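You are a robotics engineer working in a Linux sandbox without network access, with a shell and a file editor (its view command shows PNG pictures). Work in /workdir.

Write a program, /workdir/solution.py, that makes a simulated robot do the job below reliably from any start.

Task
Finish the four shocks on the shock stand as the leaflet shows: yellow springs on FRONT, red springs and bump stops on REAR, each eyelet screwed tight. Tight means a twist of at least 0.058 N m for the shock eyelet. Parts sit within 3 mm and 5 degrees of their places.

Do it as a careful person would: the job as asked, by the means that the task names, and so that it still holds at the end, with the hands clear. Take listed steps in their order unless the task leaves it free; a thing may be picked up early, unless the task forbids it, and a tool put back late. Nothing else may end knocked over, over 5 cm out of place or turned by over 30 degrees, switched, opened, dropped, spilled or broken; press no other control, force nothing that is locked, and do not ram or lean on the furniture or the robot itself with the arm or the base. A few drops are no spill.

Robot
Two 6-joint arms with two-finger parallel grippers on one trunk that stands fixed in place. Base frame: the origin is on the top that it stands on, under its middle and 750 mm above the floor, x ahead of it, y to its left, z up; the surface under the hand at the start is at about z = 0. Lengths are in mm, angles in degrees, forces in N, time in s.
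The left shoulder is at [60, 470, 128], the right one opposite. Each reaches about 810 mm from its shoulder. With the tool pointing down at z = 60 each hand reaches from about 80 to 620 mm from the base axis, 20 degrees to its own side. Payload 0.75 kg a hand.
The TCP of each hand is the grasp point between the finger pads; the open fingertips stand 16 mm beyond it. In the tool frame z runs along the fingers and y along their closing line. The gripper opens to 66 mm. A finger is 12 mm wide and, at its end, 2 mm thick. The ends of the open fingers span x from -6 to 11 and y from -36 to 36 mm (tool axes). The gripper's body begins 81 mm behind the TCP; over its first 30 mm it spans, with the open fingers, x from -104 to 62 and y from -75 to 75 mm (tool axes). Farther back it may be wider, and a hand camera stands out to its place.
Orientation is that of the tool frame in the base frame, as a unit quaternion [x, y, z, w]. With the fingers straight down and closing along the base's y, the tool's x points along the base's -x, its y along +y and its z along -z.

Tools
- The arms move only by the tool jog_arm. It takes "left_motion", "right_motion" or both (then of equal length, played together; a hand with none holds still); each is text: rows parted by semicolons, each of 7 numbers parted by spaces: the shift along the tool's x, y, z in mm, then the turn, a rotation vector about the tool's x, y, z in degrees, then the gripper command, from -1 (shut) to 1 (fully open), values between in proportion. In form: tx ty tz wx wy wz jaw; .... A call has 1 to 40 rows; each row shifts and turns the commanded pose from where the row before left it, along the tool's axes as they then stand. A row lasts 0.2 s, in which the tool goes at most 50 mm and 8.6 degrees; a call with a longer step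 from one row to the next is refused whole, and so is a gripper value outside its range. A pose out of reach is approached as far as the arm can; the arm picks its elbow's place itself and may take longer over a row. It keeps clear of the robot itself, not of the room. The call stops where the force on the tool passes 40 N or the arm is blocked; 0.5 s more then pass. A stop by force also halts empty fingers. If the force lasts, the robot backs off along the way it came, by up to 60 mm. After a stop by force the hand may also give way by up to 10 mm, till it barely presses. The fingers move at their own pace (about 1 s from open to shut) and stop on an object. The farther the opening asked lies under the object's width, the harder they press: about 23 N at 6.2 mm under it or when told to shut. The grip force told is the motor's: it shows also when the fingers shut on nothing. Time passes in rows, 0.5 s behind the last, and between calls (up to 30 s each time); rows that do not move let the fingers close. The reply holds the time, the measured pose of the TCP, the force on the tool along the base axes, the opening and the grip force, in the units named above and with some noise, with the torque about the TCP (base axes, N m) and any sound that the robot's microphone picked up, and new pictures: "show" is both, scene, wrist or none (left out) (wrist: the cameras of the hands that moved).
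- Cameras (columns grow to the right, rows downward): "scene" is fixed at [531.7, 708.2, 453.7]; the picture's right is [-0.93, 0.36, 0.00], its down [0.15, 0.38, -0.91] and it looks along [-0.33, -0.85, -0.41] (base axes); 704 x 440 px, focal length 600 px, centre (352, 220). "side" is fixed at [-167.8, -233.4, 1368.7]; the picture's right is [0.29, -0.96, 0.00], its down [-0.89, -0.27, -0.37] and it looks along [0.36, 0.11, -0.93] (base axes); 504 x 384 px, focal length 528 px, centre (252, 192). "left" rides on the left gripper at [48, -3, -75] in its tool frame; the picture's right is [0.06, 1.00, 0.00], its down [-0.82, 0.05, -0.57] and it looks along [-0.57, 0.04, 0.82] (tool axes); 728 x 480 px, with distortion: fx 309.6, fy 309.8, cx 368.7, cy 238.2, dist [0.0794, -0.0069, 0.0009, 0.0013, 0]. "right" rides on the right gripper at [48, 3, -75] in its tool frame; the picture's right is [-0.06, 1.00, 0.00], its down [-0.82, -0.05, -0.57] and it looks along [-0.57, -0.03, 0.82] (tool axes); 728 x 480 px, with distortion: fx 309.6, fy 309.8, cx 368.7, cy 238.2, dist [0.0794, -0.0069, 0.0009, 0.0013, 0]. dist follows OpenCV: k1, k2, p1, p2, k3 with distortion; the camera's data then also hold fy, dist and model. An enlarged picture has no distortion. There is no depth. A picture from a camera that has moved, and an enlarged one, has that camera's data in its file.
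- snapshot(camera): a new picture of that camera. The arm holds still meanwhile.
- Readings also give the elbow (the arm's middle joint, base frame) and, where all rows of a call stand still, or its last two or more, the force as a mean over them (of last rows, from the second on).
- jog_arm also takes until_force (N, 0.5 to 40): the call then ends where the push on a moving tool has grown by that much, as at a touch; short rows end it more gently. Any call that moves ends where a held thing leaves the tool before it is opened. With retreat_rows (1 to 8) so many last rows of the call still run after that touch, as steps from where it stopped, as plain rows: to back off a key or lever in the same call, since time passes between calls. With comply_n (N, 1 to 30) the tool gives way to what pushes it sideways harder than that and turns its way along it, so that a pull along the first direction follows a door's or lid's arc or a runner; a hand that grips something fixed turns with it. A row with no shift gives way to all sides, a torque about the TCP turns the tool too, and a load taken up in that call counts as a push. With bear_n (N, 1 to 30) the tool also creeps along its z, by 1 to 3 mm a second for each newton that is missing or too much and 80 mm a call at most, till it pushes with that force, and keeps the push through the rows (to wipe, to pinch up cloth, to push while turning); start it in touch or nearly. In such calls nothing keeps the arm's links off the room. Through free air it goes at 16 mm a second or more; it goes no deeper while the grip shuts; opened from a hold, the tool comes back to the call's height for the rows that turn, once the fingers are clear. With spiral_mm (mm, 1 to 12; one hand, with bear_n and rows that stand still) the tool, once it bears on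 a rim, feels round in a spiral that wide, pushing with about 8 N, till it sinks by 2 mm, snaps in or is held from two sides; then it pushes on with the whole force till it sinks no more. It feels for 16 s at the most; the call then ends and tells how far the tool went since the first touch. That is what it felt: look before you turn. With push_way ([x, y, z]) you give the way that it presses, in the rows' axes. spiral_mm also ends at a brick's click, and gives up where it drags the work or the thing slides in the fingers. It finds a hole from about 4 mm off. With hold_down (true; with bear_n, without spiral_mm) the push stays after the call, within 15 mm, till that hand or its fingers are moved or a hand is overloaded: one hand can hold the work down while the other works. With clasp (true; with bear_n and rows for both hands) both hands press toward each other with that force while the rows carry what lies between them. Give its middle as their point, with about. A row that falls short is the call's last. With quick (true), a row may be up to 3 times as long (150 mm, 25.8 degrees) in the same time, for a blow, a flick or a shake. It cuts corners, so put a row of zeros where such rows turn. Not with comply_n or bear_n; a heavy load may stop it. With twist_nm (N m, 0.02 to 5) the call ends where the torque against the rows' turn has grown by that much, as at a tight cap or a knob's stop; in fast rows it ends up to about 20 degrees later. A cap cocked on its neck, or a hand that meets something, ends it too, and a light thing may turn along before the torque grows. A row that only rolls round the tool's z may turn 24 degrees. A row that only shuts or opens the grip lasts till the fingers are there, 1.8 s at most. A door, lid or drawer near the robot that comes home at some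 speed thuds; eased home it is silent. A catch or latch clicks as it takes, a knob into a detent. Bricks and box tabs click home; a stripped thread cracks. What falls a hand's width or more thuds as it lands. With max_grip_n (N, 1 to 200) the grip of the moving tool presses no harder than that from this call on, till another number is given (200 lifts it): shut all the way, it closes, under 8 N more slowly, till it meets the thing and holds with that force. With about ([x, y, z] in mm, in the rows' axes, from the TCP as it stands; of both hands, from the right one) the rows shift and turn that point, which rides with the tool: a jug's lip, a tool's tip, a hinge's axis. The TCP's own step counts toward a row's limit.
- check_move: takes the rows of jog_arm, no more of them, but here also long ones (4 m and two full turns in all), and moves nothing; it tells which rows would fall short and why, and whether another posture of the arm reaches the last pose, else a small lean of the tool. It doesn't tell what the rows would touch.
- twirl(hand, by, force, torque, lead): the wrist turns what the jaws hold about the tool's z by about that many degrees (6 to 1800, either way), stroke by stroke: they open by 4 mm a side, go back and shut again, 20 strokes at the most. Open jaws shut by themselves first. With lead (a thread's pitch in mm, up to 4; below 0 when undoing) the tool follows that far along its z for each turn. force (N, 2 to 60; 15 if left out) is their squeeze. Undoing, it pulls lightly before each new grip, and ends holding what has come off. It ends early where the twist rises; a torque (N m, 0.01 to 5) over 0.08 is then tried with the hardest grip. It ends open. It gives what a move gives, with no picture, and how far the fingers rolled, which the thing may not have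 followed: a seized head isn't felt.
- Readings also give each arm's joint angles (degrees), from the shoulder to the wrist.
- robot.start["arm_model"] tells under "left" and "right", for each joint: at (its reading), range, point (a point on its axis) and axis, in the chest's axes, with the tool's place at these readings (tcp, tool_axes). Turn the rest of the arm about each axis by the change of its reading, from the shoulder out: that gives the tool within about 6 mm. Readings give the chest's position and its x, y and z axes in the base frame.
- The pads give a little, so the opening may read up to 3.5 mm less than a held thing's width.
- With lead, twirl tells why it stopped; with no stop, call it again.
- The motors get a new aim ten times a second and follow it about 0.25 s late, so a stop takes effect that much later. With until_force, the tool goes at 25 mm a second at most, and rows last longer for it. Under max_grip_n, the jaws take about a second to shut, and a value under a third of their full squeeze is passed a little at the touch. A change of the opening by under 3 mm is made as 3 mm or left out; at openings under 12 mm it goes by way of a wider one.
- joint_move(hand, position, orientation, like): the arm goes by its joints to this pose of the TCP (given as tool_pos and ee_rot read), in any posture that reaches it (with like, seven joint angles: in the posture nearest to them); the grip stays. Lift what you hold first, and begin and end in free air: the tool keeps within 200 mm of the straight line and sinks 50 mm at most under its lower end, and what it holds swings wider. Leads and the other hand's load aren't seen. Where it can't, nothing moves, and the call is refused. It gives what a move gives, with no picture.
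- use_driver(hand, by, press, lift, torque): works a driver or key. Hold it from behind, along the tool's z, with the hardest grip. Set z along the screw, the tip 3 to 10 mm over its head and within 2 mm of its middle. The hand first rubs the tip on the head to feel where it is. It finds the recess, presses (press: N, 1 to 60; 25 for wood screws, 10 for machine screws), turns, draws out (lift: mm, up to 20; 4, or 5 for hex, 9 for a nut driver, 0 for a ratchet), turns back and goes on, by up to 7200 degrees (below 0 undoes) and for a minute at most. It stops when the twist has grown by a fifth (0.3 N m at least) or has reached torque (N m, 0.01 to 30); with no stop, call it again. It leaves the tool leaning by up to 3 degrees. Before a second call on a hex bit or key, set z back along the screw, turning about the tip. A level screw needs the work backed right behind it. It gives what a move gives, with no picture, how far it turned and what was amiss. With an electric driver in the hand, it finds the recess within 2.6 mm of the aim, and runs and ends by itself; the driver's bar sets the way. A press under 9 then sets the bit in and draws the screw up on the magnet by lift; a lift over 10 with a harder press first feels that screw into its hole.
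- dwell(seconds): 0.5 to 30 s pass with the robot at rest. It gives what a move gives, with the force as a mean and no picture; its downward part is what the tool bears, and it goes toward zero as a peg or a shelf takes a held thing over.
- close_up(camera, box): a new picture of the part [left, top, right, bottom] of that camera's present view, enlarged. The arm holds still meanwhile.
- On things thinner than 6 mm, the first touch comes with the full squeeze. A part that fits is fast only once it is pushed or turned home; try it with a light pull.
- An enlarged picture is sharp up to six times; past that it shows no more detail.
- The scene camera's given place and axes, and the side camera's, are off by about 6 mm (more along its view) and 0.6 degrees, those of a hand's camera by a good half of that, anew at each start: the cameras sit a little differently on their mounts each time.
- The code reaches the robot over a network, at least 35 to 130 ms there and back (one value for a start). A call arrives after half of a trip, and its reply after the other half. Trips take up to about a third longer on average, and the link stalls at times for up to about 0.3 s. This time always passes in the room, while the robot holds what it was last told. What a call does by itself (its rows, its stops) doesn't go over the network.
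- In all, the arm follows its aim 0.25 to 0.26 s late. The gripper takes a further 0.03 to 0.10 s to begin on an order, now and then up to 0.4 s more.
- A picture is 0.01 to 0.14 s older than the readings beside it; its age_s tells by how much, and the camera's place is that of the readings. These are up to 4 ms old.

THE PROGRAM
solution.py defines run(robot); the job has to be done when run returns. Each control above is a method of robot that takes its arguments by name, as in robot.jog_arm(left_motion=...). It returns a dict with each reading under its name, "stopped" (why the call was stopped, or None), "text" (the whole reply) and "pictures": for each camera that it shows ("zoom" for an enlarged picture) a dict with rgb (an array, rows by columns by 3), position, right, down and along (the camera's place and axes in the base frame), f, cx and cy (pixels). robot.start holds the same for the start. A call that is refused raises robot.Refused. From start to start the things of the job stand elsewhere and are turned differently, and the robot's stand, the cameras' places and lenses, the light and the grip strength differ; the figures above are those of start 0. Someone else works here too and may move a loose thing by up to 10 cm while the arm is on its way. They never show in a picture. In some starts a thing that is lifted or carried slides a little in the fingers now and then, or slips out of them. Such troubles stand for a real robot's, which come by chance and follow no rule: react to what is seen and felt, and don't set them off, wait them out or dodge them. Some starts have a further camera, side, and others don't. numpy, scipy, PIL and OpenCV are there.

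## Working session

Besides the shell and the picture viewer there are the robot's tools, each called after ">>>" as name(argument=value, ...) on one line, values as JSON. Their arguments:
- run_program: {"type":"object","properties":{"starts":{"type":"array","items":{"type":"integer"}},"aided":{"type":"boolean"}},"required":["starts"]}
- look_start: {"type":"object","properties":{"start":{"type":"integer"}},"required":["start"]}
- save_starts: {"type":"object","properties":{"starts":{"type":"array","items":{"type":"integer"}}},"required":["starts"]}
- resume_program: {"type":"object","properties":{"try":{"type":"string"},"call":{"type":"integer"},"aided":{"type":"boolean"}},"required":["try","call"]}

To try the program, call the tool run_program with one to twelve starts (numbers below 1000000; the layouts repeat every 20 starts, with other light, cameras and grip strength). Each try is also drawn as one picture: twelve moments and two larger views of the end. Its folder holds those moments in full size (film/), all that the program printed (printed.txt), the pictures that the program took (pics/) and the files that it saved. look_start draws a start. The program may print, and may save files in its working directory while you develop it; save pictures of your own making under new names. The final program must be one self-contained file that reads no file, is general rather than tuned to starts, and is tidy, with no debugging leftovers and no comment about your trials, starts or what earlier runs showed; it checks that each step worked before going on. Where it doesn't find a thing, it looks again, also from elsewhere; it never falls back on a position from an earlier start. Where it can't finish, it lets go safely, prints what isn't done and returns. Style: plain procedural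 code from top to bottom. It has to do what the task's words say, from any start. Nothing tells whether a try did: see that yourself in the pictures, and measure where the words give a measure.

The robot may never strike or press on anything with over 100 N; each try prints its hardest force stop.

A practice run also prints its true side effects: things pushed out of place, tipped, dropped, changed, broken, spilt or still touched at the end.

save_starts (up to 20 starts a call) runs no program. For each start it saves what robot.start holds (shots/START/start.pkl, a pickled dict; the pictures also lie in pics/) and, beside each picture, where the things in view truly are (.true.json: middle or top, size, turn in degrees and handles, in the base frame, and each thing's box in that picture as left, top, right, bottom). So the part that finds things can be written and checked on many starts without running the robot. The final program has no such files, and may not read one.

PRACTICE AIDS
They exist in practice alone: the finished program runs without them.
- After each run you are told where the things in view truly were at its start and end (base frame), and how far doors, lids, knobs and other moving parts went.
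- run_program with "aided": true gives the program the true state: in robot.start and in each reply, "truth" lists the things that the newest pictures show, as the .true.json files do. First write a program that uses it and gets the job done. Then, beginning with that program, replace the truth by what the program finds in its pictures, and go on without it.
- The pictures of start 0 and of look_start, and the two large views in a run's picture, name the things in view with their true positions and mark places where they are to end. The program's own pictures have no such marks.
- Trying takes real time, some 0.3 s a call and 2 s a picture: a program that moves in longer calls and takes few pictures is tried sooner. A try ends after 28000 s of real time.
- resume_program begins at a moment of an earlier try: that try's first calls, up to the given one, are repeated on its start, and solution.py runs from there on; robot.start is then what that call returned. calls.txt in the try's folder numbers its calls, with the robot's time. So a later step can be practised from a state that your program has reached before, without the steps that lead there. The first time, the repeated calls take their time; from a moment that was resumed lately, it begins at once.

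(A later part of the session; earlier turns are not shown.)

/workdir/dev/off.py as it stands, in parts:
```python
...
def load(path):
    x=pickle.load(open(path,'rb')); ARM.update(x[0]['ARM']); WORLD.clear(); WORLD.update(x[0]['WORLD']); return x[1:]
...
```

```bash
cd /workdir/runs/053_start1014 && sed -n '249,372p' log.txt | cut -c1-230
```

```text
 506 1325 == checkpoint cup84
 512 1341 examine cup [ 321.85  367.40    6.10] [ 322.14  369.13    5.93] 179.36 1.90 0.59
 512 1383 grip left 11.59 -75.00 34.00 False
 516 1393 hover [ 4.00  1.09 -2.66]
 517 1394 hover [ 1.19 -0.21 -0.01]
 518 1395 nudge [ 0.75 -0.16 -1.28] [ 0.00  2.02  0.49  0.06 -1.93 -1.01] [-0.01  0.09  0.09  0.11 -0.42 -0.18] [ 0.80  0.00  0.90] 38.40
 520 1397 nudge [-1.45  0.00 -1.32] [ 0.00 -2.16 -0.58 -0.18  2.33  1.14] [-0.01  0.22  0.04 -0.28  0.06 -0.12] [-1.00  0.40 -3.10] 25.00
 525 1414 hover [ 1.60  0.37 -2.65]
 526 1416 hover [-0.11  0.66 -2.03]
 527 1417 sink [-0.53  3.40 -0.82] 5 [-1.20  2.50  2.60] 25.00
 529 1419 nudge [-0.68 -0.03 -0.14] [ 0.00 -2.84 -0.32 -2.46  0.37  3.99] [-0.03 -0.14  0.15  0.03 -0.20  0.01] [ 1.00  0.30 -3.40] 37.80
 535 1434 examine cup [ 329.47  213.46   28.16] [ 329.21  213.52   28.20] 90.88 1.52 0.47
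 535 1479 grip left 6.12 1.37 38.00 False
 539 1489 hover [ 2.87  1.91 -3.92]
 540 1490 hover [ 0.85  0.85 -1.09]
 541 1491 nudge [ 1.13 -0.95  0.34] [ 0.00  0.92  0.80 -0.25 -1.66  0.00] [-0.02  0.21 -0.44 -0.05  0.20 -0.14] [ 1.90 -0.50  1.40] 37.80
 542 1492 nudge [ 1.36 -0.28 -0.56] [ 0.00  0.83  0.98  0.11 -1.70  1.06] [ 0.02  0.25 -0.37  0.09  0.08 -0.12] [ 0.50 -0.60  1.40] 37.80
 544 1494 nudge [-0.33  0.57 -4.18] [ 0.00 -0.83 -0.23 -0.08  0.98  0.00] [ 0.05  0.65 -0.05 -0.02 -0.06 -0.16] [ 0.00  0.50 -3.10] 25.00
 545 1495 nudge [-0.36  0.13 -3.63] [ 0.00 -1.39 -0.33 -0.09  1.15 -0.43] [ 0.01  0.68 -0.17 -0.07  0.09 -0.21] [-0.60  0.20 -1.80] 25.00
 550 1509 hover [ 3.61  2.28 -3.41]
 551 1510 hover [ 1.01  0.28 -0.79]
 552 1512 sink [-0.84  1.82 -0.00] 5 [-1.80  3.10  3.60] 25.00
 554 1514 nudge [-0.98  1.00 -1.79] [ 0.00 -2.40 -0.38  1.68  1.03 -3.08] [ 0.04  0.21  0.14  0.06  0.06  0.21] [-0.10  0.70 -2.30] 37.80
 560 1527 examine cup [ 239.25  136.76   22.10] [ 238.96  137.12   22.39] 1.63 1.64 0.51
 560 1533 grip left 2.65 -90.00 0.00 False
 564 1538 hover [ 3.11  1.01 -2.66]
 565 1538 hover [-0.36  1.67 -1.04]
 566 1539 hover [ 0.87  1.44 -1.44]
 567 1540 nudge [ 0.73  0.21 -0.95] [ 0.00  1.19  0.60 -0.43 -1.86  0.00] [-0.01  0.27 -0.20  0.22  0.18 -0.22] [ 0.90 -0.70  1.60] 37.80
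 569 1542 nudge [-1.28  1.44 -2.64] [ 0.00 -1.72 -1.00  0.40  2.70  0.00] [ 0.02  0.14  0.38 -0.19 -0.22  0.05] [-0.50  0.40 -3.20] 25.00
 573 1555 stand [ 0.19  0.09  0.00] [-0.02  0.02  0.09] 95.85 0.34
 574 1557 hover [ 1.83  1.82 -3.96]
 575 1558 hover [ 0.69  1.04 -1.95]
 576 1560 hover [ 0.57  0.87 -1.86]
 577 1561 hover [ 1.16  1.16 -2.55]
 578 1563 hover [ 0.06 -0.22 -0.37]
 579 1564 sink [ 0.72 -0.22  2.18] 5 [ 0.10  0.70  1.70] 24.60
 580 1569 sink [-0.12 -0.04  0.75] 16 [-2.50  3.10 -0.30] 24.60
 581 1571 nudge [ 0.43 -0.21 -1.15] [ 0.00 -1.42  2.89  0.03 -3.43  0.00] [-0.00  0.37 -0.36  0.05  0.31 -0.12] [ 4.30 -6.10  1.80] 24.60
 583 1572 nudge [-0.28  0.36 -3.68] [ 0.00 -0.43 -2.21  0.01  2.64  0.00] [-0.01  0.32  0.21  0.03 -0.11  0.10] [-0.20  0.20 -3.00] 37.80
 586 1576 == checkpoint eyelet-84
 594 1594 examine eyelet [ 349.51 -245.90   30.20] [ 350.04 -246.09   29.99] 0.15 2.93 0.43
 594 1594 grip right 1.91 90.48 0.00 False
 598 1600 hover [ 2.09  1.35  3.05]
 599 1601 hover [ 0.13 -0.76 -0.39]
 600 1602 nudge [-0.18 -0.72 -1.08] [ 0.00  1.29  1.15  0.19 -2.62  0.00] [ 0.08  0.12  0.08 -0.27 -0.02 -0.09] [ 0.20  0.00  1.80] 18.90
 602 1605 nudge [-0.55 -0.12 -1.04] [ 0.00 -1.57 -1.31 -0.02  2.68  0.00] [ 0.01  0.28 -0.15  0.07  0.30 -0.03] [-0.10 -0.10 -3.80] 5.80
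 607 1621 stand [-0.31 -0.05 -0.04] [ 0.02  0.00 -0.05] 128.62 0.37
 608 1623 hover [ 1.45 -0.10 -1.57]
 609 1624 hover [ 0.17  1.25 -1.31]
 610 1625 hover [-0.21  0.59  0.17]
 611 1627 sink [ 0.83 -0.69  3.21] 5 [-5.10 -6.50  0.10] 5.80
 616 1638 nudge [ 0.09 -0.31  2.86] [ 0.00  0.45 -3.66 -0.01  3.20  0.00] [-0.01 -0.23 -0.16 -0.05  0.14 -0.19] [-4.30 -6.40 -2.40] 18.90
 619 1644 == checkpoint screw-84
 623 1651 stand [ 0.26  0.07 -0.04] [ 0.01 -0.01 -0.02] 133.28 0.36
 623 1656 ring right 145.22 0.00 [ 56.21 -48.43  44.06  -2.70  92.92  89.05]
 624 1658 hover [ 1.68  0.43 -0.07]
 625 1659 hover [-0.24  0.42 -0.88]
 626 1659 sink [ 0.16  1.85  1.71] 5 [-0.10  0.70  1.30] 25.90
 628 1660 settle 1 [-0.71  0.59  0.55]
 633 1662 twists [ 0.04  0.03  0.08  0.07]
 638 1673 screw 54.00 142.48 5.80 0.04 0.00 [ 0.18  1.10  1.54] 4.71
 640 1678 screw 186.15 94.33 5.80 0.04 0.00 [ 1.27 -0.96  0.65] 52.68
 642 1683 screw 366.15 94.29 5.80 0.05 0.00 [-0.31  0.98  1.53] 52.94
 644 1689 screw 546.15 94.53 5.80 0.02 0.00 [ 0.47  0.10  1.21] 52.57
 646 1695 screw 726.15 94.32 5.80 0.08 0.00 [-0.21  0.54  0.26] 52.92
 648 1701 screw 906.15 94.64 5.80 0.05 0.00 [ 0.78 -0.28  1.15] 52.46
 650 1708 screw 1086.15 94.66 5.80 0.06 0.00 [-0.21  0.44  2.11] 52.57
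 652 1714 screw 1266.15 94.51 5.80 0.09 0.00 [ 0.99 -0.15  2.29] 52.57
 657 1718 settle 1.00 [ 1.21 -0.28 -1.80]
 661 1727 twists [ 0.12  0.09  0.10  0.07]
 661 1727 screw 1440.00 88.63 6.10 0.07 0.04 [-0.00  0.79 -2.77] 60.83
 666 1735 twists [ 0.11  0.09  0.08  0.12]
 666 1735 screw 1456.72 -74.71 5.80 0.12 0.04 [ 0.77  0.19 -2.09] 41.91
 670 1741 twists [ 0.20  0.11  0.15  0.09]
 670 1741 screw 1471.78 -59.78 5.80 0.09 0.08 [ 0.51  0.24 -2.14] 26.91
 674 1747 twists [ 0.29  0.17  0.13  0.12]
 674 1747 screw 1489.78 -41.92 5.80 0.12 0.12 [ 0.35  0.33 -2.17] 9.12
 678 1754 twists [ 0.27  0.19  0.20  0.16]
 678 1754 screw 1498.90 -32.80 5.80 0.16 0.15 [-0.17  0.42 -2.26] 0.03
 678 1754 tight 1498.90 5.80 [ 0.06  0.06  0.04  0.05  0.02  0.08  0.05  0.06  0.09] 0.15 0.03 0.00
 680 1756 nudge [-0.13 -0.11  1.89] [ 0.00  0.51 -3.76 -0.01  3.25  0.00] [-0.02 -0.25  0.06  0.06 -0.06  0.02] [-5.40 -7.70 -3.60] 25.90
 683 1764 ended -84.00 right 0.15 0.41 90.39
 683 1764 == checkpoint eyelet-28
 689 1777 examine eyelet [ 254.25 -239.49   30.20] [ 255.29 -240.17   20.97] 97.49 3.41 0.52
 689 1828 grip right 9.02 -33.69 38.00 False
 694 1839 hover [ 2.21  0.22  2.56]
 695 1840 hover [ 1.03  0.72  1.51]
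 696 1841 nudge [ 0.62  0.12  1.27] [ 0.00  1.21  0.59  0.30 -1.28 -0.90] [ 0.00 -0.20 -0.13 -0.12  0.11  0.03] [ 0.40  0.50  1.20] 23.00
 697 1845 nudge [ 0.45  0.02  1.34] [ 0.00  1.50  0.53  0.50 -1.49 -1.09] [ 0.02 -0.24 -0.10 -0.16  0.12 -0.07] [-0.10  0.80  2.60] 23.00
 698 1845 nudge [-0.20 -0.37  1.90] [ 0.00  0.00  0.00 -0.02  0.09  0.00] [-0.04 -0.02 -0.01 -0.01  0.20  0.05] [-0.60  0.70 -0.90] 23.00
 699 1846 nudge [-0.10 -0.27  1.90] [ 0.00  0.00  0.00  0.03 -0.14  0.00] [ 0.01  0.02 -0.03 -0.03  0.15  0.01] [-1.00 -0.90 -1.40] 23.00
 701 1848 nudge [-0.38 -0.53  0.39] [ 0.00 -1.77 -0.48 -0.38  1.81  1.65] [ 0.08 -0.26  0.12 -0.23 -0.09  0.26] [-1.70  0.20 -2.30] 9.90
 706 1860 hover [ 1.97  0.74  2.75]
 707 1862 sink [ 0.55 -1.27  0.34] 5 [-1.70 -4.50  2.70] 9.90
 709 1865 nudge [-0.44  0.74 -0.95] [ 0.00 -2.36 -0.29 -4.66 -1.06  5.26] [-0.07  0.27 -0.33 -1.04  0.25  1.12] [ 1.80  1.00 -2.00] 22.70
 715 1877 examine eyelet [240.61  -0.97  32.22] [240.52  -2.60  30.03] 0.28 2.81 0.40
 715 1877 grip left 3.09 -176.42 -10.00 False
 721 1885 hover [ 2.13  1.69 -4.22]
 722 1886 hover [ 1.12  1.34 -1.62]
 723 1887 hover [ 0.05  0.57 -0.72]
 724 1888 nudge [-0.03 -0.12  0.23] [ 0.00  0.87  1.43 -0.17 -2.40  0.00] [-0.02  0.21 -0.42  0.04  0.45 -0.01] [ 1.30 -0.50  2.50] 18.90
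 726 1891 nudge [-0.33  2.70 -5.86] [ 0.00 -1.05 -1.21  0.39  2.12  0.00] [ 0.01  0.52  0.25  0.18  0.15 -0.09] [-1.30  0.30 -2.70] 5.80
 731 1907 stand [ 0.13  0.24 -0.02] [-0.00  0.01 -0.01] 189.62 0.34
 732 1910 hover [ 0.19  0.41 -8.58]
 733 1913 hover [ 2.44  2.45 -0.18]
 734 1914 hover [ 0.03  0.88  1.92]
 735 1917 sink [ 1.27  2.03  6.13] 5 [-2.50  4.90  3.40] 5.80
 740 1929 nudge [-0.85  1.78 -1.39] [ 0.00  0.99 -4.68  0.03  3.66  0.00] [ 0.01 -0.58  1.29  0.02 -0.51 -0.12] [-4.80  8.80 -3.60] 18.90
 743 1936 == checkpoint screw-28
 750 1951 stand [-4.50 -4.35  0.02] [ 0.02  0.00 -0.25] -164.19 0.10
 792 2036 stand [-2.63  0.01 -0.01] [-0.04  0.00 -2.98] -106.93 0.15
 792 2036 TROUBLE the stand was not where it had been
 792 2036 == checkpoint screw-28
 799 2048 stand [ 1.40  2.41  0.01] [-0.00  0.00 -2.72] -113.10 0.13
 843 2136 stand [-1.03 -0.09 -0.00] [-0.01  0.00 -2.99] -120.15 0.14
 843 2136 TROUBLE the stand was not where it had been
 843 2136 == checkpoint screw-28
 850 2148 stand [ 1.22  2.39  0.00] [-0.01  0.00 -2.72] -104.45 0.13
 859 2168 TROUBLE the eyelet is not on the shock
 859 2168 SURVEY
 903 2233 examine eyelet [ 429.02  191.36   30.20] [ 423.57  183.58   26.10] 89.79 -0.25 0.14
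 911 2243 examine eyelet [ 428.68 -187.72   30.20] [ 444.36 -169.63   31.42] 13.73 0.00 0.14
 917 2251 examine eyelet [ 429.50 -133.62   30.20] [ 435.52 -132.03   20.10] 89.71 0.56 0.15
```

```bash
cd /workdir && cat src/p5_survey.py
```

```text
# ---------------------------------------------------------------- finding things

# Where each camera looks to get an overview: x, y to the hand's own side, yaw and pitch in degrees, distance.
OVERVIEW = ((280, 40, 0, 15, 290), (400, 40, -180, 30, 290), (400, 160, -180, 30, 290), (280, 280, -90, 0, 340),
            (440, 280, -90, 30, 290), (480, 280, 60, 30, 340), (360, 280, 120, 30, 290), (320, 320, 30, 30, 290),
            (280, 240, 0, 0, 340))
SHOCK_PLACES = (-84.0, -28.0, 28.0, 84.0)
LABEL_POINTS = np.array([[-24.0, along, 0.0] for along in (-102, -88, -26, -12, 12, 26, 88, 102)])
LEAST_SHARE = {"collar": 0.33, "bump stop": 0.26, "short spring": 0.2, "long spring": 0.19, "cup": 0.31, "eyelet": 0.26}
PEG_TOP = MAT_Z + 28
GLARE = 215  # white things are lost on a ground that is brighter than this
MOST_SURVEYS = 24
CELL = 1.5
CELLS = np.stack(np.meshgrid(np.arange(90, 660, CELL), np.arange(-570, 570, CELL), indexing="ij"), -1)


def glare(view, points):
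    """How bright a picture is round some places."""
    return sample(cv2.medianBlur(view["rgb"], min(int(view["f"] / 14), 99) * 2 + 1), project(view, points))[..., 0]


def mosaic(views, heights):
    """The table from above at the given heights, as the logarithm of its colour over that of the mat.

    Where the board glares, the views in which it does so the least count alone.
    """
    points = np.dstack([CELLS, np.broadcast_to(heights, CELLS.shape[:2])]).astype(np.float32)
    mat, layers, glares = np.vstack([view["mat"][::5] for view in views]), [], []
    for view in views:
        image = np.log(view["rgb"].astype(np.float32) + 12)
        pixels, way = project(view, points), view["camera"][:3, 3] - points
        seen = in_picture(view, pixels) & (unit(way)[..., 2] > 0.55)
        seen[seen] = ~behind_fingers(view, points[seen])
        reference = project(view, mat)[in_picture(view, project(view, mat)) & ~behind_fingers(view, mat)]
        if len(reference):
            image = image - np.median(sample(image, reference), 0)
            layers.append(np.where(seen[..., None], sample(image, pixels), np.nan))
            glares.append(np.where(seen, glare(view, points), 255.0))
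    glaring = (np.array(glares) > np.maximum(np.min(glares, 0) + 12, GLARE)) & (beyond_box(CELLS, WORLD["board"]) < 0)
    layers = np.sort(np.where(glaring[..., None], np.nan, layers), 0)
    count = np.isfinite(layers[..., :1]).sum(0, keepdims=True)
    middle = np.take_along_axis(layers, (count - 1) // 2, 0) + np.take_along_axis(layers, count // 2, 0)
    return np.nan_to_num(middle[0] / 2, nan=-1.0).astype(np.float32)


def smooth(image, width):
    return cv2.GaussianBlur(image.astype(np.float32), (0, 0), width / CELL)


def largest_blob(mask, least_size):
    labels = cv2.connectedComponents(cv2.morphologyEx(np.uint8(mask), cv2.MORPH_OPEN, np.ones(least_size)))[1]
    return labels == 1 + np.bincount(labels.ravel(), minlength=2)[1:].argmax()


def find_board(views):
    """The corners of the board, a little outside its light blue mat."""
    image = mosaic(views, MAT_Z)
    blue = (np.abs(image[..., 0] - image[..., 2]) < 0.14) & (image.mean(2) > -0.5)
    mat = largest_blob(blue, (5, 5))
    if mat.sum() * CELL ** 2 < 5e4:
        raise Trouble("the board is not to be seen")
    rows, columns = (np.nonzero(counts > 0.4 * counts.max())[0] for counts in (mat.sum(1), mat.sum(0)))
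    return CELLS[rows[0], columns[0]] - 2.2, CELLS[rows[-1], columns[-1]] + 2.2


def oddity(image):
    """How a mosaic differs from its surroundings, taken along the nearest edge of the board."""
    usual = [np.median([np.roll(image, cells, axis) for cells in range(-32, 33, 4)], 0) for axis in (0, 1)]
    outside = np.maximum(WORLD["board"][0] - CELLS, CELLS - WORLD["board"][1])
    return image - np.where(outside[..., :1] < outside[..., 1:], *usual)


def likeness(low, high):
    """For each kind of part, a map of how much the mosaics at two heights look like it."""
    def near(values, middle, width):
        return np.exp(-0.5 * ((values - middle) / width) ** 2)

    def tint(image):
        return image[..., 0] - image[..., 1], image[..., 1] - image[..., 2]

    def warm(image, odd, hue, width, floor):
        red, yellow = tint(smooth(image, 1.5))
        strength = np.clip(np.minimum(red + yellow - floor, 2 * sum(tint(odd))), 0, 0.6)
        return strength * near(np.arctan2(yellow, red), hue * DEG, width * DEG)

    def white(image, odd):
        red, yellow = tint(smooth(image, 1.5))
        colour = near(red, 0.11, 0.06) * near(yellow, 0.05, 0.06) * (image.mean(2) > -0.1)
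        return np.clip(odd.mean(2), 0, 0.3) * colour * np.where(off_board < 20, 1, 0.3)

    def without_lines(values):
        turns = np.arange(24) * np.pi / 24
        steps = np.round(20 * np.c_[np.cos(turns), np.sin(turns)]).astype(int)
        lines = [np.minimum(np.roll(values, step, (0, 1)), np.roll(values, -step, (0, 1))) for step in steps]
        return np.maximum(values - 1.3 * np.max(lines, 0), 0)

    odd_low, odd_high, off_board = oddity(low), oddity(high), beyond_box(CELLS, WORLD["board"])
    red, yellow = tint(smooth(low, 1.5))
    dark = np.clip(np.abs(odd_low).max(2) * 1.5, 0, 0.5) * near(red, 0.08, 0.06) * near(yellow, 0.02, 0.08)
    return {"bump stop": smooth(np.clip(-red, 0, 0.4), 4) * 3,
            "long spring": smooth(warm(low, odd_low, 10, 14, 0.3) + warm(high, odd_high, 10, 14, 0.2), 6) * 2,
            "short spring": smooth(warm(low, odd_low, 70, 6, 0.3) + warm(high, odd_high, 70, 6, 0.2), 6) * 2,
            "collar": without_lines(smooth(warm(low, odd_low, 52, 12, np.where(off_board < -5, 0.1, 0.45)), 9) * 5),
            "eyelet": without_lines(smooth(np.maximum(white(low, odd_low), white(high, odd_high)), 4) * 6),
            "cup": without_lines(smooth(dark * np.clip(-4 * low.mean(2) - 0.8, 0, 1), 7) * 3)}


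def distance_map(place):
    return np.linalg.norm(CELLS - place[:2], axis=2)


def strongest_spot(values, size):
    """The height and the middle of the strongest spot of a map, which is then wiped off it."""
    top = np.unravel_index(values.argmax(), values.shape)
    strength, distance = values[top], distance_map(CELLS[top])
    weight = np.maximum(values - 0.6 * strength, 0) * (distance < size) + 1e-12
    values[distance < size + 4] = 0
    return strength, np.tensordot(weight, CELLS) / weight.sum()


def place_stand(frame):
    corners = apply(frame, [[x, y, 0] for x in (-36, 36) for y in (-120, 120)])[:, :2]
    WORLD.update({"stand frame": frame, "stand": (corners.min(0), corners.max(0))})
    for shock in WORLD["shocks"]:
        shock["foot"] = apply(frame, Y * shock["along"])


def fit_stand(views, reach, screens=()):
    """Corrects the stand's pose by the edges of its shocks. Returns whether they were there."""
    frames = [WORLD["stand frame"] @ pose(rot(Z * turn), [0, 0, 0])
              for turn in np.linspace(-1, 1, 2 * int(reach / 6) + 3)[1:-1] * reach / 3 * DEG]
    frame, _, share = search(stand_shape(), frames, views, [X * reach, Y * reach], [3, 3, 0.1, 0.1, 0.1, 0.7],
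                             screens=screens)
    note("stand", frame[:3, 3] - WORLD["stand frame"][:3, 3], rotvec(frame[:3, :3]) / DEG, _, share)  #D
    if share > 0.13:
        place_stand(pose(rot(Z * heading(frame)), [*frame[:2, 3], STAND_Z]))
    return share > 0.13


def labels_pose(views):
    """The stand's rough pose, from the strips of its red REAR label and its yellow FRONT label."""
    image = mosaic(views, STAND_Z)
    red, yellow = image[..., 0] - image[..., 1], image[..., 1] - image[..., 2]
    on_board = beyond_box(CELLS, WORLD["board"]) < 0
    maps = [np.sqrt(np.abs(smooth(np.clip(values, 0, 0.5) * on_board, 3)))
            for values in (red - yellow, yellow - red / 2)]
    best = (-1.0, None)
    for turn in np.arange(0, 360, 2) * DEG:
        steps = np.round(LABEL_POINTS @ rot(Z * turn)[:2].T / CELL).astype(int)
        score = sum(np.roll(maps[int(point[1] > 0)], -step, (0, 1)) for point, step in zip(LABEL_POINTS, steps))
        if score.max() > best[0]:
            best = (score.max(), pose(rot(Z * turn), [*CELLS.reshape(-1, 2)[score.argmax()], STAND_Z]))
    return best[1]


def find_stand(views):
    """Finds the stand by its labels and looks closely at both of its ends."""
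    WORLD["shocks"] = WORLD["shocks"] or [{"kind": "REAR" if along < 0 else "FRONT", "along": along, "parts": {},
                                           "in doubt": False, "turned": 0.0, "tight": False} for along in SHOCK_PLACES]
    WORLD["stand found"], close = False, []
    place_stand(labels_pose(views))
    hand = min(HANDS, key=lambda hand: (ARM[hand]["held"] is not None, hand != WORLD["working"]))
    for shock in WORLD["shocks"][1:3]:
        close.append(look_at(hand, shock["foot"] + Z * 50, 190, 35 * DEG, close, WORLD["shocks"]))
    if not fit_stand(close, 15):
        raise Trouble("the shock stand is not to be seen")
    WORLD["stand found"] = True


def find_leaflet(image):
    """Where the white foot of the leaflet begins behind the board, and its right and left ends."""
    white = (image[..., 0] - image[..., 2] < 0.3) & (image.mean(2) > -0.2) & (CELLS[..., 0] > WORLD["board"][1][0] + 8)
    places = CELLS[largest_blob(white, (3, 30))]
    if len(places) > 300:
        foot = np.percentile(places[:, 0], 1)
        WORLD["leaflet"] = (foot, *np.percentile(places[places[:, 0] < foot + 60, 1], [0.5, 99.5]))


def ground_level(places):
    return np.where(beyond_box(places, WORLD["stand"]) < -6, STAND_Z,
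                    np.where(beyond_box(places, WORLD["board"]) < 0, MAT_Z, 0))


def guess_part(kind):
    """Adds the likeliest place left on the maps to the list of loose parts."""
    shape = SHAPES[kind]
    strength, place = strongest_spot(WORLD["maps"][kind], shape["radius"] + shape["height"] / 4 + 7)
    for values in WORLD["maps"].values():
        values[distance_map(place) < shape["radius"] + 14] *= 0.3
    WORLD["parts"].append({"kind": kind, "pose": shift([*place, ground_level(place) + shape["height"] / 2]),
                           "strength": strength, "seen": False, "failed grips": []})


def missing(kind):
    return [shock for shock in WORLD["shocks"] if kind in PARTS_OF[shock["kind"]] and kind not in shock["parts"]]


def take_overview():
    """Pictures of the whole board from both hands, from somewhat other places each time."""
    if WORLD["surveys"] >= MOST_SURVEYS:
        raise Trouble("further looking round is of no use")
    views, turn = [], (0, 18, -18)[WORLD["surveys"] % 3]
    WORLD["surveys"] += 1
    for hand in HANDS[::-1] if WORLD["working"] == "right" else HANDS:
        for x, y, yaw, pitch, distance in OVERVIEW:
            tool = leaned(hand, sight_pose(hand, np.array([x + turn, y * SIDE[hand], MAT_Z]),
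                                           (yaw + turn) * SIDE[hand] * DEG, pitch * DEG, distance))
            if turn == 0 or reach_margin(hand, tool) > 0:
                travel(hand, tool, rest=3)
                views.append(look(hand))
    return [view if len(view["mat"]) else locate(view) for view in views]


def survey():
    """Finds the board and the stand, the likely places of the loose parts, and what else stands on the mat."""
    views = take_overview()
    dump("views%d.pkl" % WORLD["surveys"], (state(), views))  #D
    if not WORLD["stand found"]:
        WORLD["board"] = find_board(views)
        find_stand(views)
    low, high = (mosaic(views, ground_level(CELLS) + height) for height in (6, 24))
    find_leaflet(low)
    off_board, off_stand = beyond_box(CELLS, WORLD["board"]), beyond_box(CELLS, WORLD["stand"])
    possible = np.where(off_stand > 6, 1, 0.15) * (into_leaflet(np.dstack([CELLS, ground_level(CELLS)])) < 0)
    WORLD.update(parts=[], lumps=[], maps=likeness(low, high))
    for kind, values in WORLD["maps"].items():
        lost, searched = ([place for sought, place in WORLD[key] if sought == kind] for key in ("lost", "searched"))
        astray = np.min([off_board - 45] + [distance_map(place) - 120 for place in lost], 0)
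        values *= (1 + (np.maximum(astray, 0) / 25) ** 2) ** -0.7 * possible
        for place in [shock["foot"] for shock in WORLD["shocks"]] + searched:
            values[distance_map(place) < 18] *= 0.3
    for kind in WORLD["maps"]:
        for _ in missing(kind):
            guess_part(kind)
    if WORLD["pegs"] is None:
        WORLD["pegs"] = [part["pose"][:2, 3] for part in WORLD["parts"] if part["kind"] not in ("collar", "cup")]
    beige = np.clip(low[..., 0] - low[..., 2], 0, 0.2) * (low.mean(2) > -0.25)
    beige = smooth(cv2.erode(beige, np.ones((5, 5))), 3) * (off_board < -12) * (off_stand > 15)
    for part in WORLD["parts"]:
        beige[distance_map(part["pose"][:3, 3]) < SHAPES[part["kind"]]["radius"] + 4] = 0
    while beige.max() > 0.085:
        WORLD["lumps"].append([*strongest_spot(beige, 12)[1], 10.0, PEG_TOP])


def colour_share(kind, frame, views):
    """The share of a fitted part that has its colour in the pictures."""
    points = apply(frame, SHAPES[kind]["curves"][:, :3] * (1 if "spring" in kind else 0.92))
    return np.mean([has_colour(kind, sample(view["rgb"], project(view, points))) for view in views])


def contrast_share(kind, frame, views):
    """How much more of a fitted white part has one and the same tint than the ground next to it has."""
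    shares = []
    for view in views:
        outline = cv2.convexHull(np.int32(project(view, apply(frame, SHAPES[kind]["curves"][:, :3]))))
        mask = cv2.fillConvexPoly(np.zeros(view["rgb"].shape[:2], np.uint8), outline, 1)
        depth = cv2.distanceTransform(mask, cv2.DIST_L2, 3) - cv2.distanceTransform(1 - mask, cv2.DIST_L2, 3)
        depth *= np.linalg.norm(view["camera"][:3, 3] - frame[:3, 3]) / view["f"]
        inside, outside = depth > 1, np.abs(depth + 3) < 2
        if inside.any() and outside.any():
            image = np.log(cv2.GaussianBlur(view["rgb"].astype(np.float32), (0, 0), 1.5) + 12)
            warmth, light = image[..., 0] - image[..., 2], image.mean(2)
            tint = np.median(warmth[inside])
            alike = (np.abs(warmth - tint) < 0.05) & (light > np.median(light[inside]) - 0.5) & (abs(tint) < 0.2)
            shares.append(alike[inside].mean() - alike[outside].mean())
    return sum(shares) / len(views)


def sureness(kind, frame, views, share):
    """Above one if a fit is surely a part. Thin wire and white plastic have weak edges, so their colour counts too."""
    if "spring" in kind:
        return colour_share(kind, frame, views) / 0.72 * (share > 0.6 * LEAST_SHARE[kind])
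    if kind == "eyelet":
        share *= contrast_share(kind, frame, views) / 0.48
    return share / LEAST_SHARE[kind] * (colour_share(kind, frame, views) > 0.5)


def small_pegs(part, views):
    """Upright cylinders round the empty pegs next to a part, which close views show as beige spots on the mat."""
    centre, pegs = part["pose"][:3, 3], []
    near = distance_map(centre) < 36
    points = np.c_[CELLS[near], np.full(near.sum(), MAT_Z + 4)]
    beige = np.where((beyond_box(points, WORLD["board"]) < -6) & (beyond_box(points, WORLD["stand"]) > 3), 1.0, 0.0)
    for view in views:
        pixels = project(view, points)
        outline = cv2.convexHull(np.float32(project(view, centre + 1.12 * (part_points(part) - centre))))
        hidden = behind_fingers(view, points) | [cv2.pointPolygonTest(outline, tuple(at), False) > 0 for at in pixels]
        warmth = np.log(sample(view["rgb"], pixels) + 12.0) @ [1, 0, -1]
        beige = np.minimum(beige, (warmth - np.percentile(warmth, 25)) * ~hidden)
    values = np.zeros(near.shape)
    values[near] = beige
    while values.max() > 0.15:
        pegs.append([*strongest_spot(values, 3)[1], 1.8, MAT_Z + 7])
    return pegs


def examine(part):
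    """Looks closely at a part from two sides and fits its pose. Returns whether it is there."""
    kind, place, views = part["kind"], part["pose"][:3, 3], []
    hand = WORLD["working"] if WORLD["working"] and abs(place[1]) < 60 else "left" if place[1] > 0 else "right"
    try:
        for slant in np.array([12, 35, 25, 42]) * DEG:
            if sum(glare(view, place[None])[0] < GLARE for view in views) < 2:
                views.append(look_at(hand, place, 70 + 0.7 * SHAPES[kind]["height"], slant, views, [part]))
    except Trouble as trouble:
        print("Mishap: %s." % trouble)
        note("TROUBLE", trouble)  #D
        return False
    views = sorted(views, key=lambda view: glare(view, place[None])[0])[:2]
    levels = np.unique(ground_level(place[:2] + [[0, 0], [20, 0], [-20, 0], [0, 20], [0, -20]]))
    for reach in (8, 20):
        frame, _, share = find_pose(kind, views, place, levels, reach)
        sure = sureness(kind, frame, views, share)
        if sure > 1.3:
            break
    note("examine", kind, place, frame[:3, 3], tilt_of(frame) / DEG, sure, share)  #D
    keep("examine", dict(part), views, frame)  #D
    mounted = any(kind in shock["parts"] and distance_from(shock, frame[:3, 3]) < 12 for shock in WORLD["shocks"])
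    if sure < 1 or mounted or into_leaflet(frame[:3, 3] * (X + Y)) > 6:
        return False
    if kind not in ("cup", "eyelet") and frame[2, 2] < 0:
        frame = frame @ HALF_TURN
    if abs(frame[2, 2]) > np.cos(4 * DEG):
        frame[:3, :3] = align(frame[:3, 2], Z * np.sign(frame[2, 2])) @ frame[:3, :3]
    part.update(pose=frame, seen=True)
    part["pegs"] = small_pegs(part, views)
    room = SHAPES[kind]["radius"] + 5
    WORLD["lumps"] = [lump for lump in WORLD["lumps"] if np.linalg.norm(lump[:2] - frame[:2, 3]) > room]
    return True


def forget(part):
    WORLD["parts"] = [other for other in WORLD["parts"] if other is not part]


def lose(kind, place):
    """Notes where a part went astray, so that the mat is surveyed anew before the next one is taken."""
    WORLD["lost"].append((kind, place))
    WORLD["maps"] = None


def find_part(kind):
    """The next loose part of a kind, freshly examined. Where it is not there, looks elsewhere and again."""
    guesses_left = 0
    for misses in range(24):
        parts = [part for part in WORLD["parts"] if part["kind"] == kind]
        if parts and WORLD["maps"]:
            part = min(parts, key=lambda part: part["pose"][1, 3] - 1000 * (part["strength"] == np.inf))
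            if examine(part):
                return part
            forget(part)
            WORLD["lost" if part["seen"] else "searched"].append((kind, part["pose"][:3, 3]))
            guesses_left += misses < 3 and part["strength"] < 0.6 and not part["seen"]
        if guesses_left:
            guesses_left -= 1
            guess_part(kind)
        else:
            survey()
            guesses_left = 5
    raise Trouble("a %s is not to be found" % kind)
```

```bash
cd /workdir/runs/053_start1014 && sed -n '724,752p' calls.txt | cut -c1-260; ls pics | awk -F_ '$1>=720 && $1<=800' | head -60; ls film
```

```text
724 1479.2 s jog_arm
725 1480.3 s jog_arm
726 1482.1 s jog_arm
727 1490.2 s jog_arm
728 1490.3 s snapshot
729 1490.8 s close_up
730 1490.9 s snapshot
731 1491.3 s close_up
732 1495.9 s jog_arm
733 1498.3 s jog_arm
734 1500.7 s jog_arm
735 1502.5 s jog_arm
736 1502.6 s snapshot
737 1503.0 s close_up
738 1503.1 s close_up
739 1505.6 s jog_arm
740 1507.4 s jog_arm
741 1510.1 s jog_arm
742 1510.2 s snapshot
743 1510.6 s close_up
744 1516.1 s jog_arm
745 1518.1 s jog_arm
746 1523.1 s jog_arm
747 1523.2 s snapshot
748 1523.6 s close_up
749 1523.7 s snapshot
750 1524.1 s close_up
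751 1527.8 s jog_arm
752 1527.9 s snapshot
736_right.json
736_right.png
737_zoom.json
737_zoom.png
740_right.json
740_right.png
741_zoom.json
741_zoom.png
743_right.json
743_right.png
744_zoom.json
744_zoom.png
747_right.json
747_right.png
748_zoom.json
748_zoom.png
758_right.json
758_right.png
759_zoom.json
759_zoom.png
760_zoom.json
760_zoom.png
766_right.json
766_right.png
767_zoom.json
767_zoom.png
770_right.json
770_right.png
771_zoom.json
771_zoom.png
775_left.json
775_left.png
776_zoom.json
776_zoom.png
784_left.json
784_left.png
785_zoom.json
785_zoom.png
786_right.json
786_right.png
787_zoom.json
787_zoom.png
792_left.json
792_left.png
793_zoom.json
793_zoom.png
794_zoom.json
794_zoom.png
798_left.json
798_left.png
799_zoom.json
799_zoom.png
00_0s.png
01_104s.png
02_248s.png
03_497s.png
04_953s.png
05_1306s.png
06_1799s.png
07_2473s.png
08_3380s.png
09_3950s.png
10_4612s.png
11_5333s.png
```

```bash
cd /workdir; sed -n 120,255p src/p6_plans.py
```

```text
    return sorted(best.values(), key=first)


def as_held(part, tool):
    """The part in the tool's frame, once the fingers have closed on it."""
    frame = inverse(tool) @ part["pose"]
    upward = PAD - frame[:3, 3] if "spring" in part["kind"] else -Z
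    if part["kind"] not in ("cup", "eyelet") and frame[:3, 2] @ upward < 0:
        frame = frame @ HALF_TURN
    axis = unit(frame[:3, 2] * (Y if is_endwise(part, tool) else X + Z))
    return {"kind": part["kind"], "pose": pose(align(frame[:3, 2], axis) @ frame[:3, :3], frame[:3, 3] * (X + Z)),
            "width": hold_on(part, tool)[0]}


def underside(part):
    return apply(part["pose"], -Z * SHAPES[part["kind"]]["height"] / 2)


def placing(held, yaw, tilt, place):
    """The pose of the tool that tips the held part so far about the closing line and rests it on a place."""
    rotation = downward(yaw)
    if not is_endwise(held):
        rotation = align(rotation @ held["pose"][:3, 2], rot(rotation[:, 1] * tilt) @ Z) @ rotation
    height = -lowest_point(SHAPES[held["kind"]], rotation @ held["pose"][:3, :3])
    return pose(rotation, place + Z * height - rotation @ held["pose"][:3, 3])


def on_shock(hand, held, shock, yaw, level):
    """The pose of the tool that has the held part on a shock's axis with its underside at a level."""
    place = np.r_[shock["foot"][:2], level]
    return leaned(hand, placing(held, yaw, 0.0, place), place, STEADY_BEND, 1.5)


def plan_mounting(hand, held, shock):
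    """The effort of putting the held part on a shock, the yaw for it, and the level at which to let go."""
    kind, best = held["kind"], (np.inf, None, None)
    yaws, seat = YAWS, seat_level(kind, shock)
    if kind == "eyelet":
        ring = heading(placing(held, 0.0, 0.0, np.zeros(3)) @ held["pose"])
        yaws, seat = heading(WORLD["stand frame"]) - ring + RING_LEAD + np.array([-0.5, 0.5]) * np.pi, seat + ENGAGED
    excess = max(abs(pitch_of(placing(held, 0.0, 0.0, np.zeros(3))) / DEG + 10) - 24, 0)
    if excess > 8 or is_endwise(held):
        return best
    points, cylinders = hand_points(held["width"] + 5), obstacles()
    for yaw in yaws:
        lean = tilt_of(on_shock(hand, held, shock, yaw, tip_level(shock) + 8) @ held["pose"])
        if lean > (6 if kind == "eyelet" else 1) * DEG:
            continue
        for level in np.arange(seat, max(seat, min(seat + 26, entry_level(kind, shock) - 14)) + 0.1, 2):
            tool = on_shock(hand, held, shock, yaw, level)
            cost = effort(hand, tool, tip_level(shock) + 20 - level, points, cylinders)
            total = cost + (level - seat) / 30 + 0.2 * lean / DEG + 0.5 * excess
            best = min(best, (total, yaw, level), key=first)
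            if cost < 1.4:
                break
    return best


def free_spots(hands):
    """A few places on the mat with room round them, where these hands work well."""
    places = CELLS[::10, ::10].reshape(-1, 2)
    places = places[beyond_box(places, WORLD["board"]) < -30]
    cylinders = np.vstack([obstacles(), [[*place, 25, 0] for place in WORLD["pegs"]]])
    room = np.minimum((np.linalg.norm(places[:, None] - cylinders[:, :2], axis=2) - cylinders[:, 2]).min(1),
                      beyond_box(places, WORLD["stand"]))
    reach = np.max([np.abs(np.linalg.norm(places - ARM[hand]["shoulder"][:2], axis=1) - 380) for hand in hands], 0)
    costs, spots = 60 / np.clip(room, 1, 90) + (reach / 130) ** 2 + 100 * (room < 28), []
    while len(spots) < 5 and costs.min() < 100:
        spots.append((costs.min() / 2, np.r_[places[costs.argmin()], MAT_Z]))
        costs[np.linalg.norm(places - spots[-1][1][:2], axis=1) < 40] = np.inf
    return spots


def resting(held, yaw, tilt, spot):
    """The pose of the tool for letting go of a part on the mat, and how far the part then still has to fall."""
    tool = placing(held, yaw, tilt, spot)
    fall = max(MAT_Z + 0.8 - apply(tool, hand_points(held["width"]))[:, 2].min(), 0)
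    return lifted(tool, fall), fall


def regrip_effort(hand, part, yaw, points, cylinders):
    """The effort of taking a part that was laid down with the fingers pitched far enough to turn it up."""
    turns = downward(yaw, 40 * DEG), downward(yaw + np.pi, -52 * DEG)
    return min(effort(hand, grip_pose(part, turn, cylinders)[1], 35, points, cylinders) for turn in turns)


def plan_setting_down(hand, held, spots):
    """The effort of putting the held part on the mat so that it is better to take, with place, yaw and tilt.

    It is stood upright if the hand can be pitched that far, else laid on its side, and else left upside down.
    """
    best, lying = (np.inf, None, None, None), 97 if held["kind"] == "eyelet" else 90
    points, cylinders = hand_points(held["width"] + PLAY), obstacles()
    for degrees, extra in (([0, 4, -4, 8, -8], 0), ([lying, -lying, lying - 4.5, 4.5 - lying], 0), ([180], 3 * DETOUR)):
        tilts = [tilt for tilt in np.array(degrees) * DEG
                 if LOWEST_PITCH < pitch_of(placing(held, 0.0, tilt, np.zeros(3))) < HIGHEST_PITCH]
        for tilt, (spot_cost, spot), yaw in product(tilts[:3], spots, YAWS[::2]):
            tool, fall = resting(held, yaw, tilt, spot)
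            cost = effort(hand, tool, 35, points, cylinders) + spot_cost + min(6 * abs(tilt), DETOUR) + extra + fall / 3
            if abs(tilt) > 1 and cost < best[0]:
                part = {"kind": held["kind"], "pose": tool @ held["pose"]}
                cost += regrip_effort(hand, part, yaw + np.pi * (tilt < 0), points, cylinders)
            best = min(best, (cost, spot, yaw, tilt), key=first)
        if best[0] < np.inf:
            break
    return best


def hand_beside(shock):
    return "left" if shock["foot"][1] > 0 else "right"


def best_grip(part, shock, cramped):
    """The effort, the hand and the pose of its tool that bring a part to a shock, or nearer to it."""
    choices, best = grips(part, cramped), (np.inf, None, None)
    spots = {hand: free_spots((hand, hand_beside(shock))) for hand in HANDS}
    for cost, hand, tool in choices:
        if cost < best[0]:
            best = min(best, (cost + plan_mounting(hand, as_held(part, tool), shock)[0], hand, tool), key=first)
    for cost, hand, tool in choices:
        if cost + DETOUR + 0.5 < best[0]:
            cost += DETOUR + plan_setting_down(hand, as_held(part, tool), spots[hand])[0]
            best = min(best, (cost, hand, tool), key=first)
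    return best


def choose_grip(part, shock):
    """The hand and the pose for taking a part: square to it if there is room, and else askew or by its ends."""
    for cramped in (len(part["failed grips"]) > 1, True):
        _, hand, tool = best_grip(part, shock, cramped)
        if hand is not None:
            note("grip", hand, _, heading(tool) / DEG, pitch_of(tool) / DEG, cramped)  #D
            return hand, tool
    forget(part)
    WORLD["searched"].append((part["kind"], part["pose"][:3, 3]))
    raise Trouble("no hand can take the %s where it lies" % part["kind"])
```

```bash
cd /workdir/runs/053_start1014 && ls pics | grep png | awk -F_ '$1>=660 && $1<=745' | sort -n | tr '\n' ' '; cat /workdir/dev/sheet.py; python3 - <<'EOF'
import json,glob,os
for f in sorted(glob.glob('pics/*.json'),key=lambda f:int(os.path.basename(f).split('_')[0])):
    n=int(os.path.basename(f).split('_')[0])
    if 660<=n<=745:
        j=json.load(open(f)); print(f,{k:j[k] for k in j if k in('position','clock','age_s','f')})
EOF
```

```text
660_zoom.png 665_right.png 666_zoom.png 667_zoom.png 671_right.png 672_zoom.png 674_right.png 675_zoom.png 676_zoom.png 736_right.png 737_zoom.png 740_right.png 741_zoom.png 743_right.png 744_zoom.png import sys,pickle,numpy as np
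from PIL import Image, ImageDraw
def sheet(ims,name,cols=3,w=485,labels=None):
    h=int(w*480/728); rows=(len(ims)+cols-1)//cols
    W=Image.new('RGB',(w*cols,h*rows))
    for i,m in enumerate(ims):
        m=Image.fromarray(m) if isinstance(m,np.ndarray) else Image.open(m)
        s=min(w/m.width,h/m.height); m=m.resize((int(m.width*s),int(m.height*s)),Image.LANCZOS)
        if labels: ImageDraw.Draw(m).text((3,3),str(labels[i]),fill=(255,255,0))
        W.paste(m,(w*(i%cols),h*(i//cols)))
    W.save(name)
pics/660_zoom.json {'position': [425.1, 411.7, 308.6], 'f': 1892.3, 'age_s': 0.015}
pics/665_right.json {'position': [310.9, -23.6, 248.5], 'f': 309.6, 'age_s': 0.034}
pics/666_zoom.json {'position': [310.9, -23.6, 248.5], 'f': 539.7, 'age_s': 0.041}
pics/667_zoom.json {'position': [425.0, 411.8, 308.9], 'f': 1892.3, 'age_s': 0.013}
pics/671_right.json {'position': [227.9, 2.3, 293.3], 'f': 309.6, 'age_s': 0.042}
pics/672_zoom.json {'position': [227.9, 2.3, 293.4], 'f': 676.0, 'age_s': 0.036}
pics/674_right.json {'position': [307.2, -26.4, 286.6], 'f': 309.6, 'age_s': 0.025}
pics/675_zoom.json {'position': [307.2, -26.4, 286.5], 'f': 624.3, 'age_s': 0.026}
pics/676_zoom.json {'position': [425.0, 411.9, 309.1], 'f': 1891.1, 'age_s': 0.021}
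pics/736_right.json {'position': [444.9, -141.4, 293.2], 'f': 309.6, 'age_s': 0.041}
pics/737_zoom.json {'position': [444.9, -141.4, 293.4], 'f': 678.8, 'age_s': 0.022}
pics/740_right.json {'position': [243.0, -240.2, 221.9], 'f': 309.6, 'age_s': 0.045}
pics/741_zoom.json {'position': [242.9, -240.2, 221.9], 'f': 935.9, 'age_s': 0.026}
pics/743_right.json {'position': [433.6, -317.4, 220.0], 'f': 309.6, 'age_s': 0.016}
pics/744_zoom.json {'position': [433.7, -317.4, 220.1], 'f': 1308.9, 'age_s': 0.047}
```

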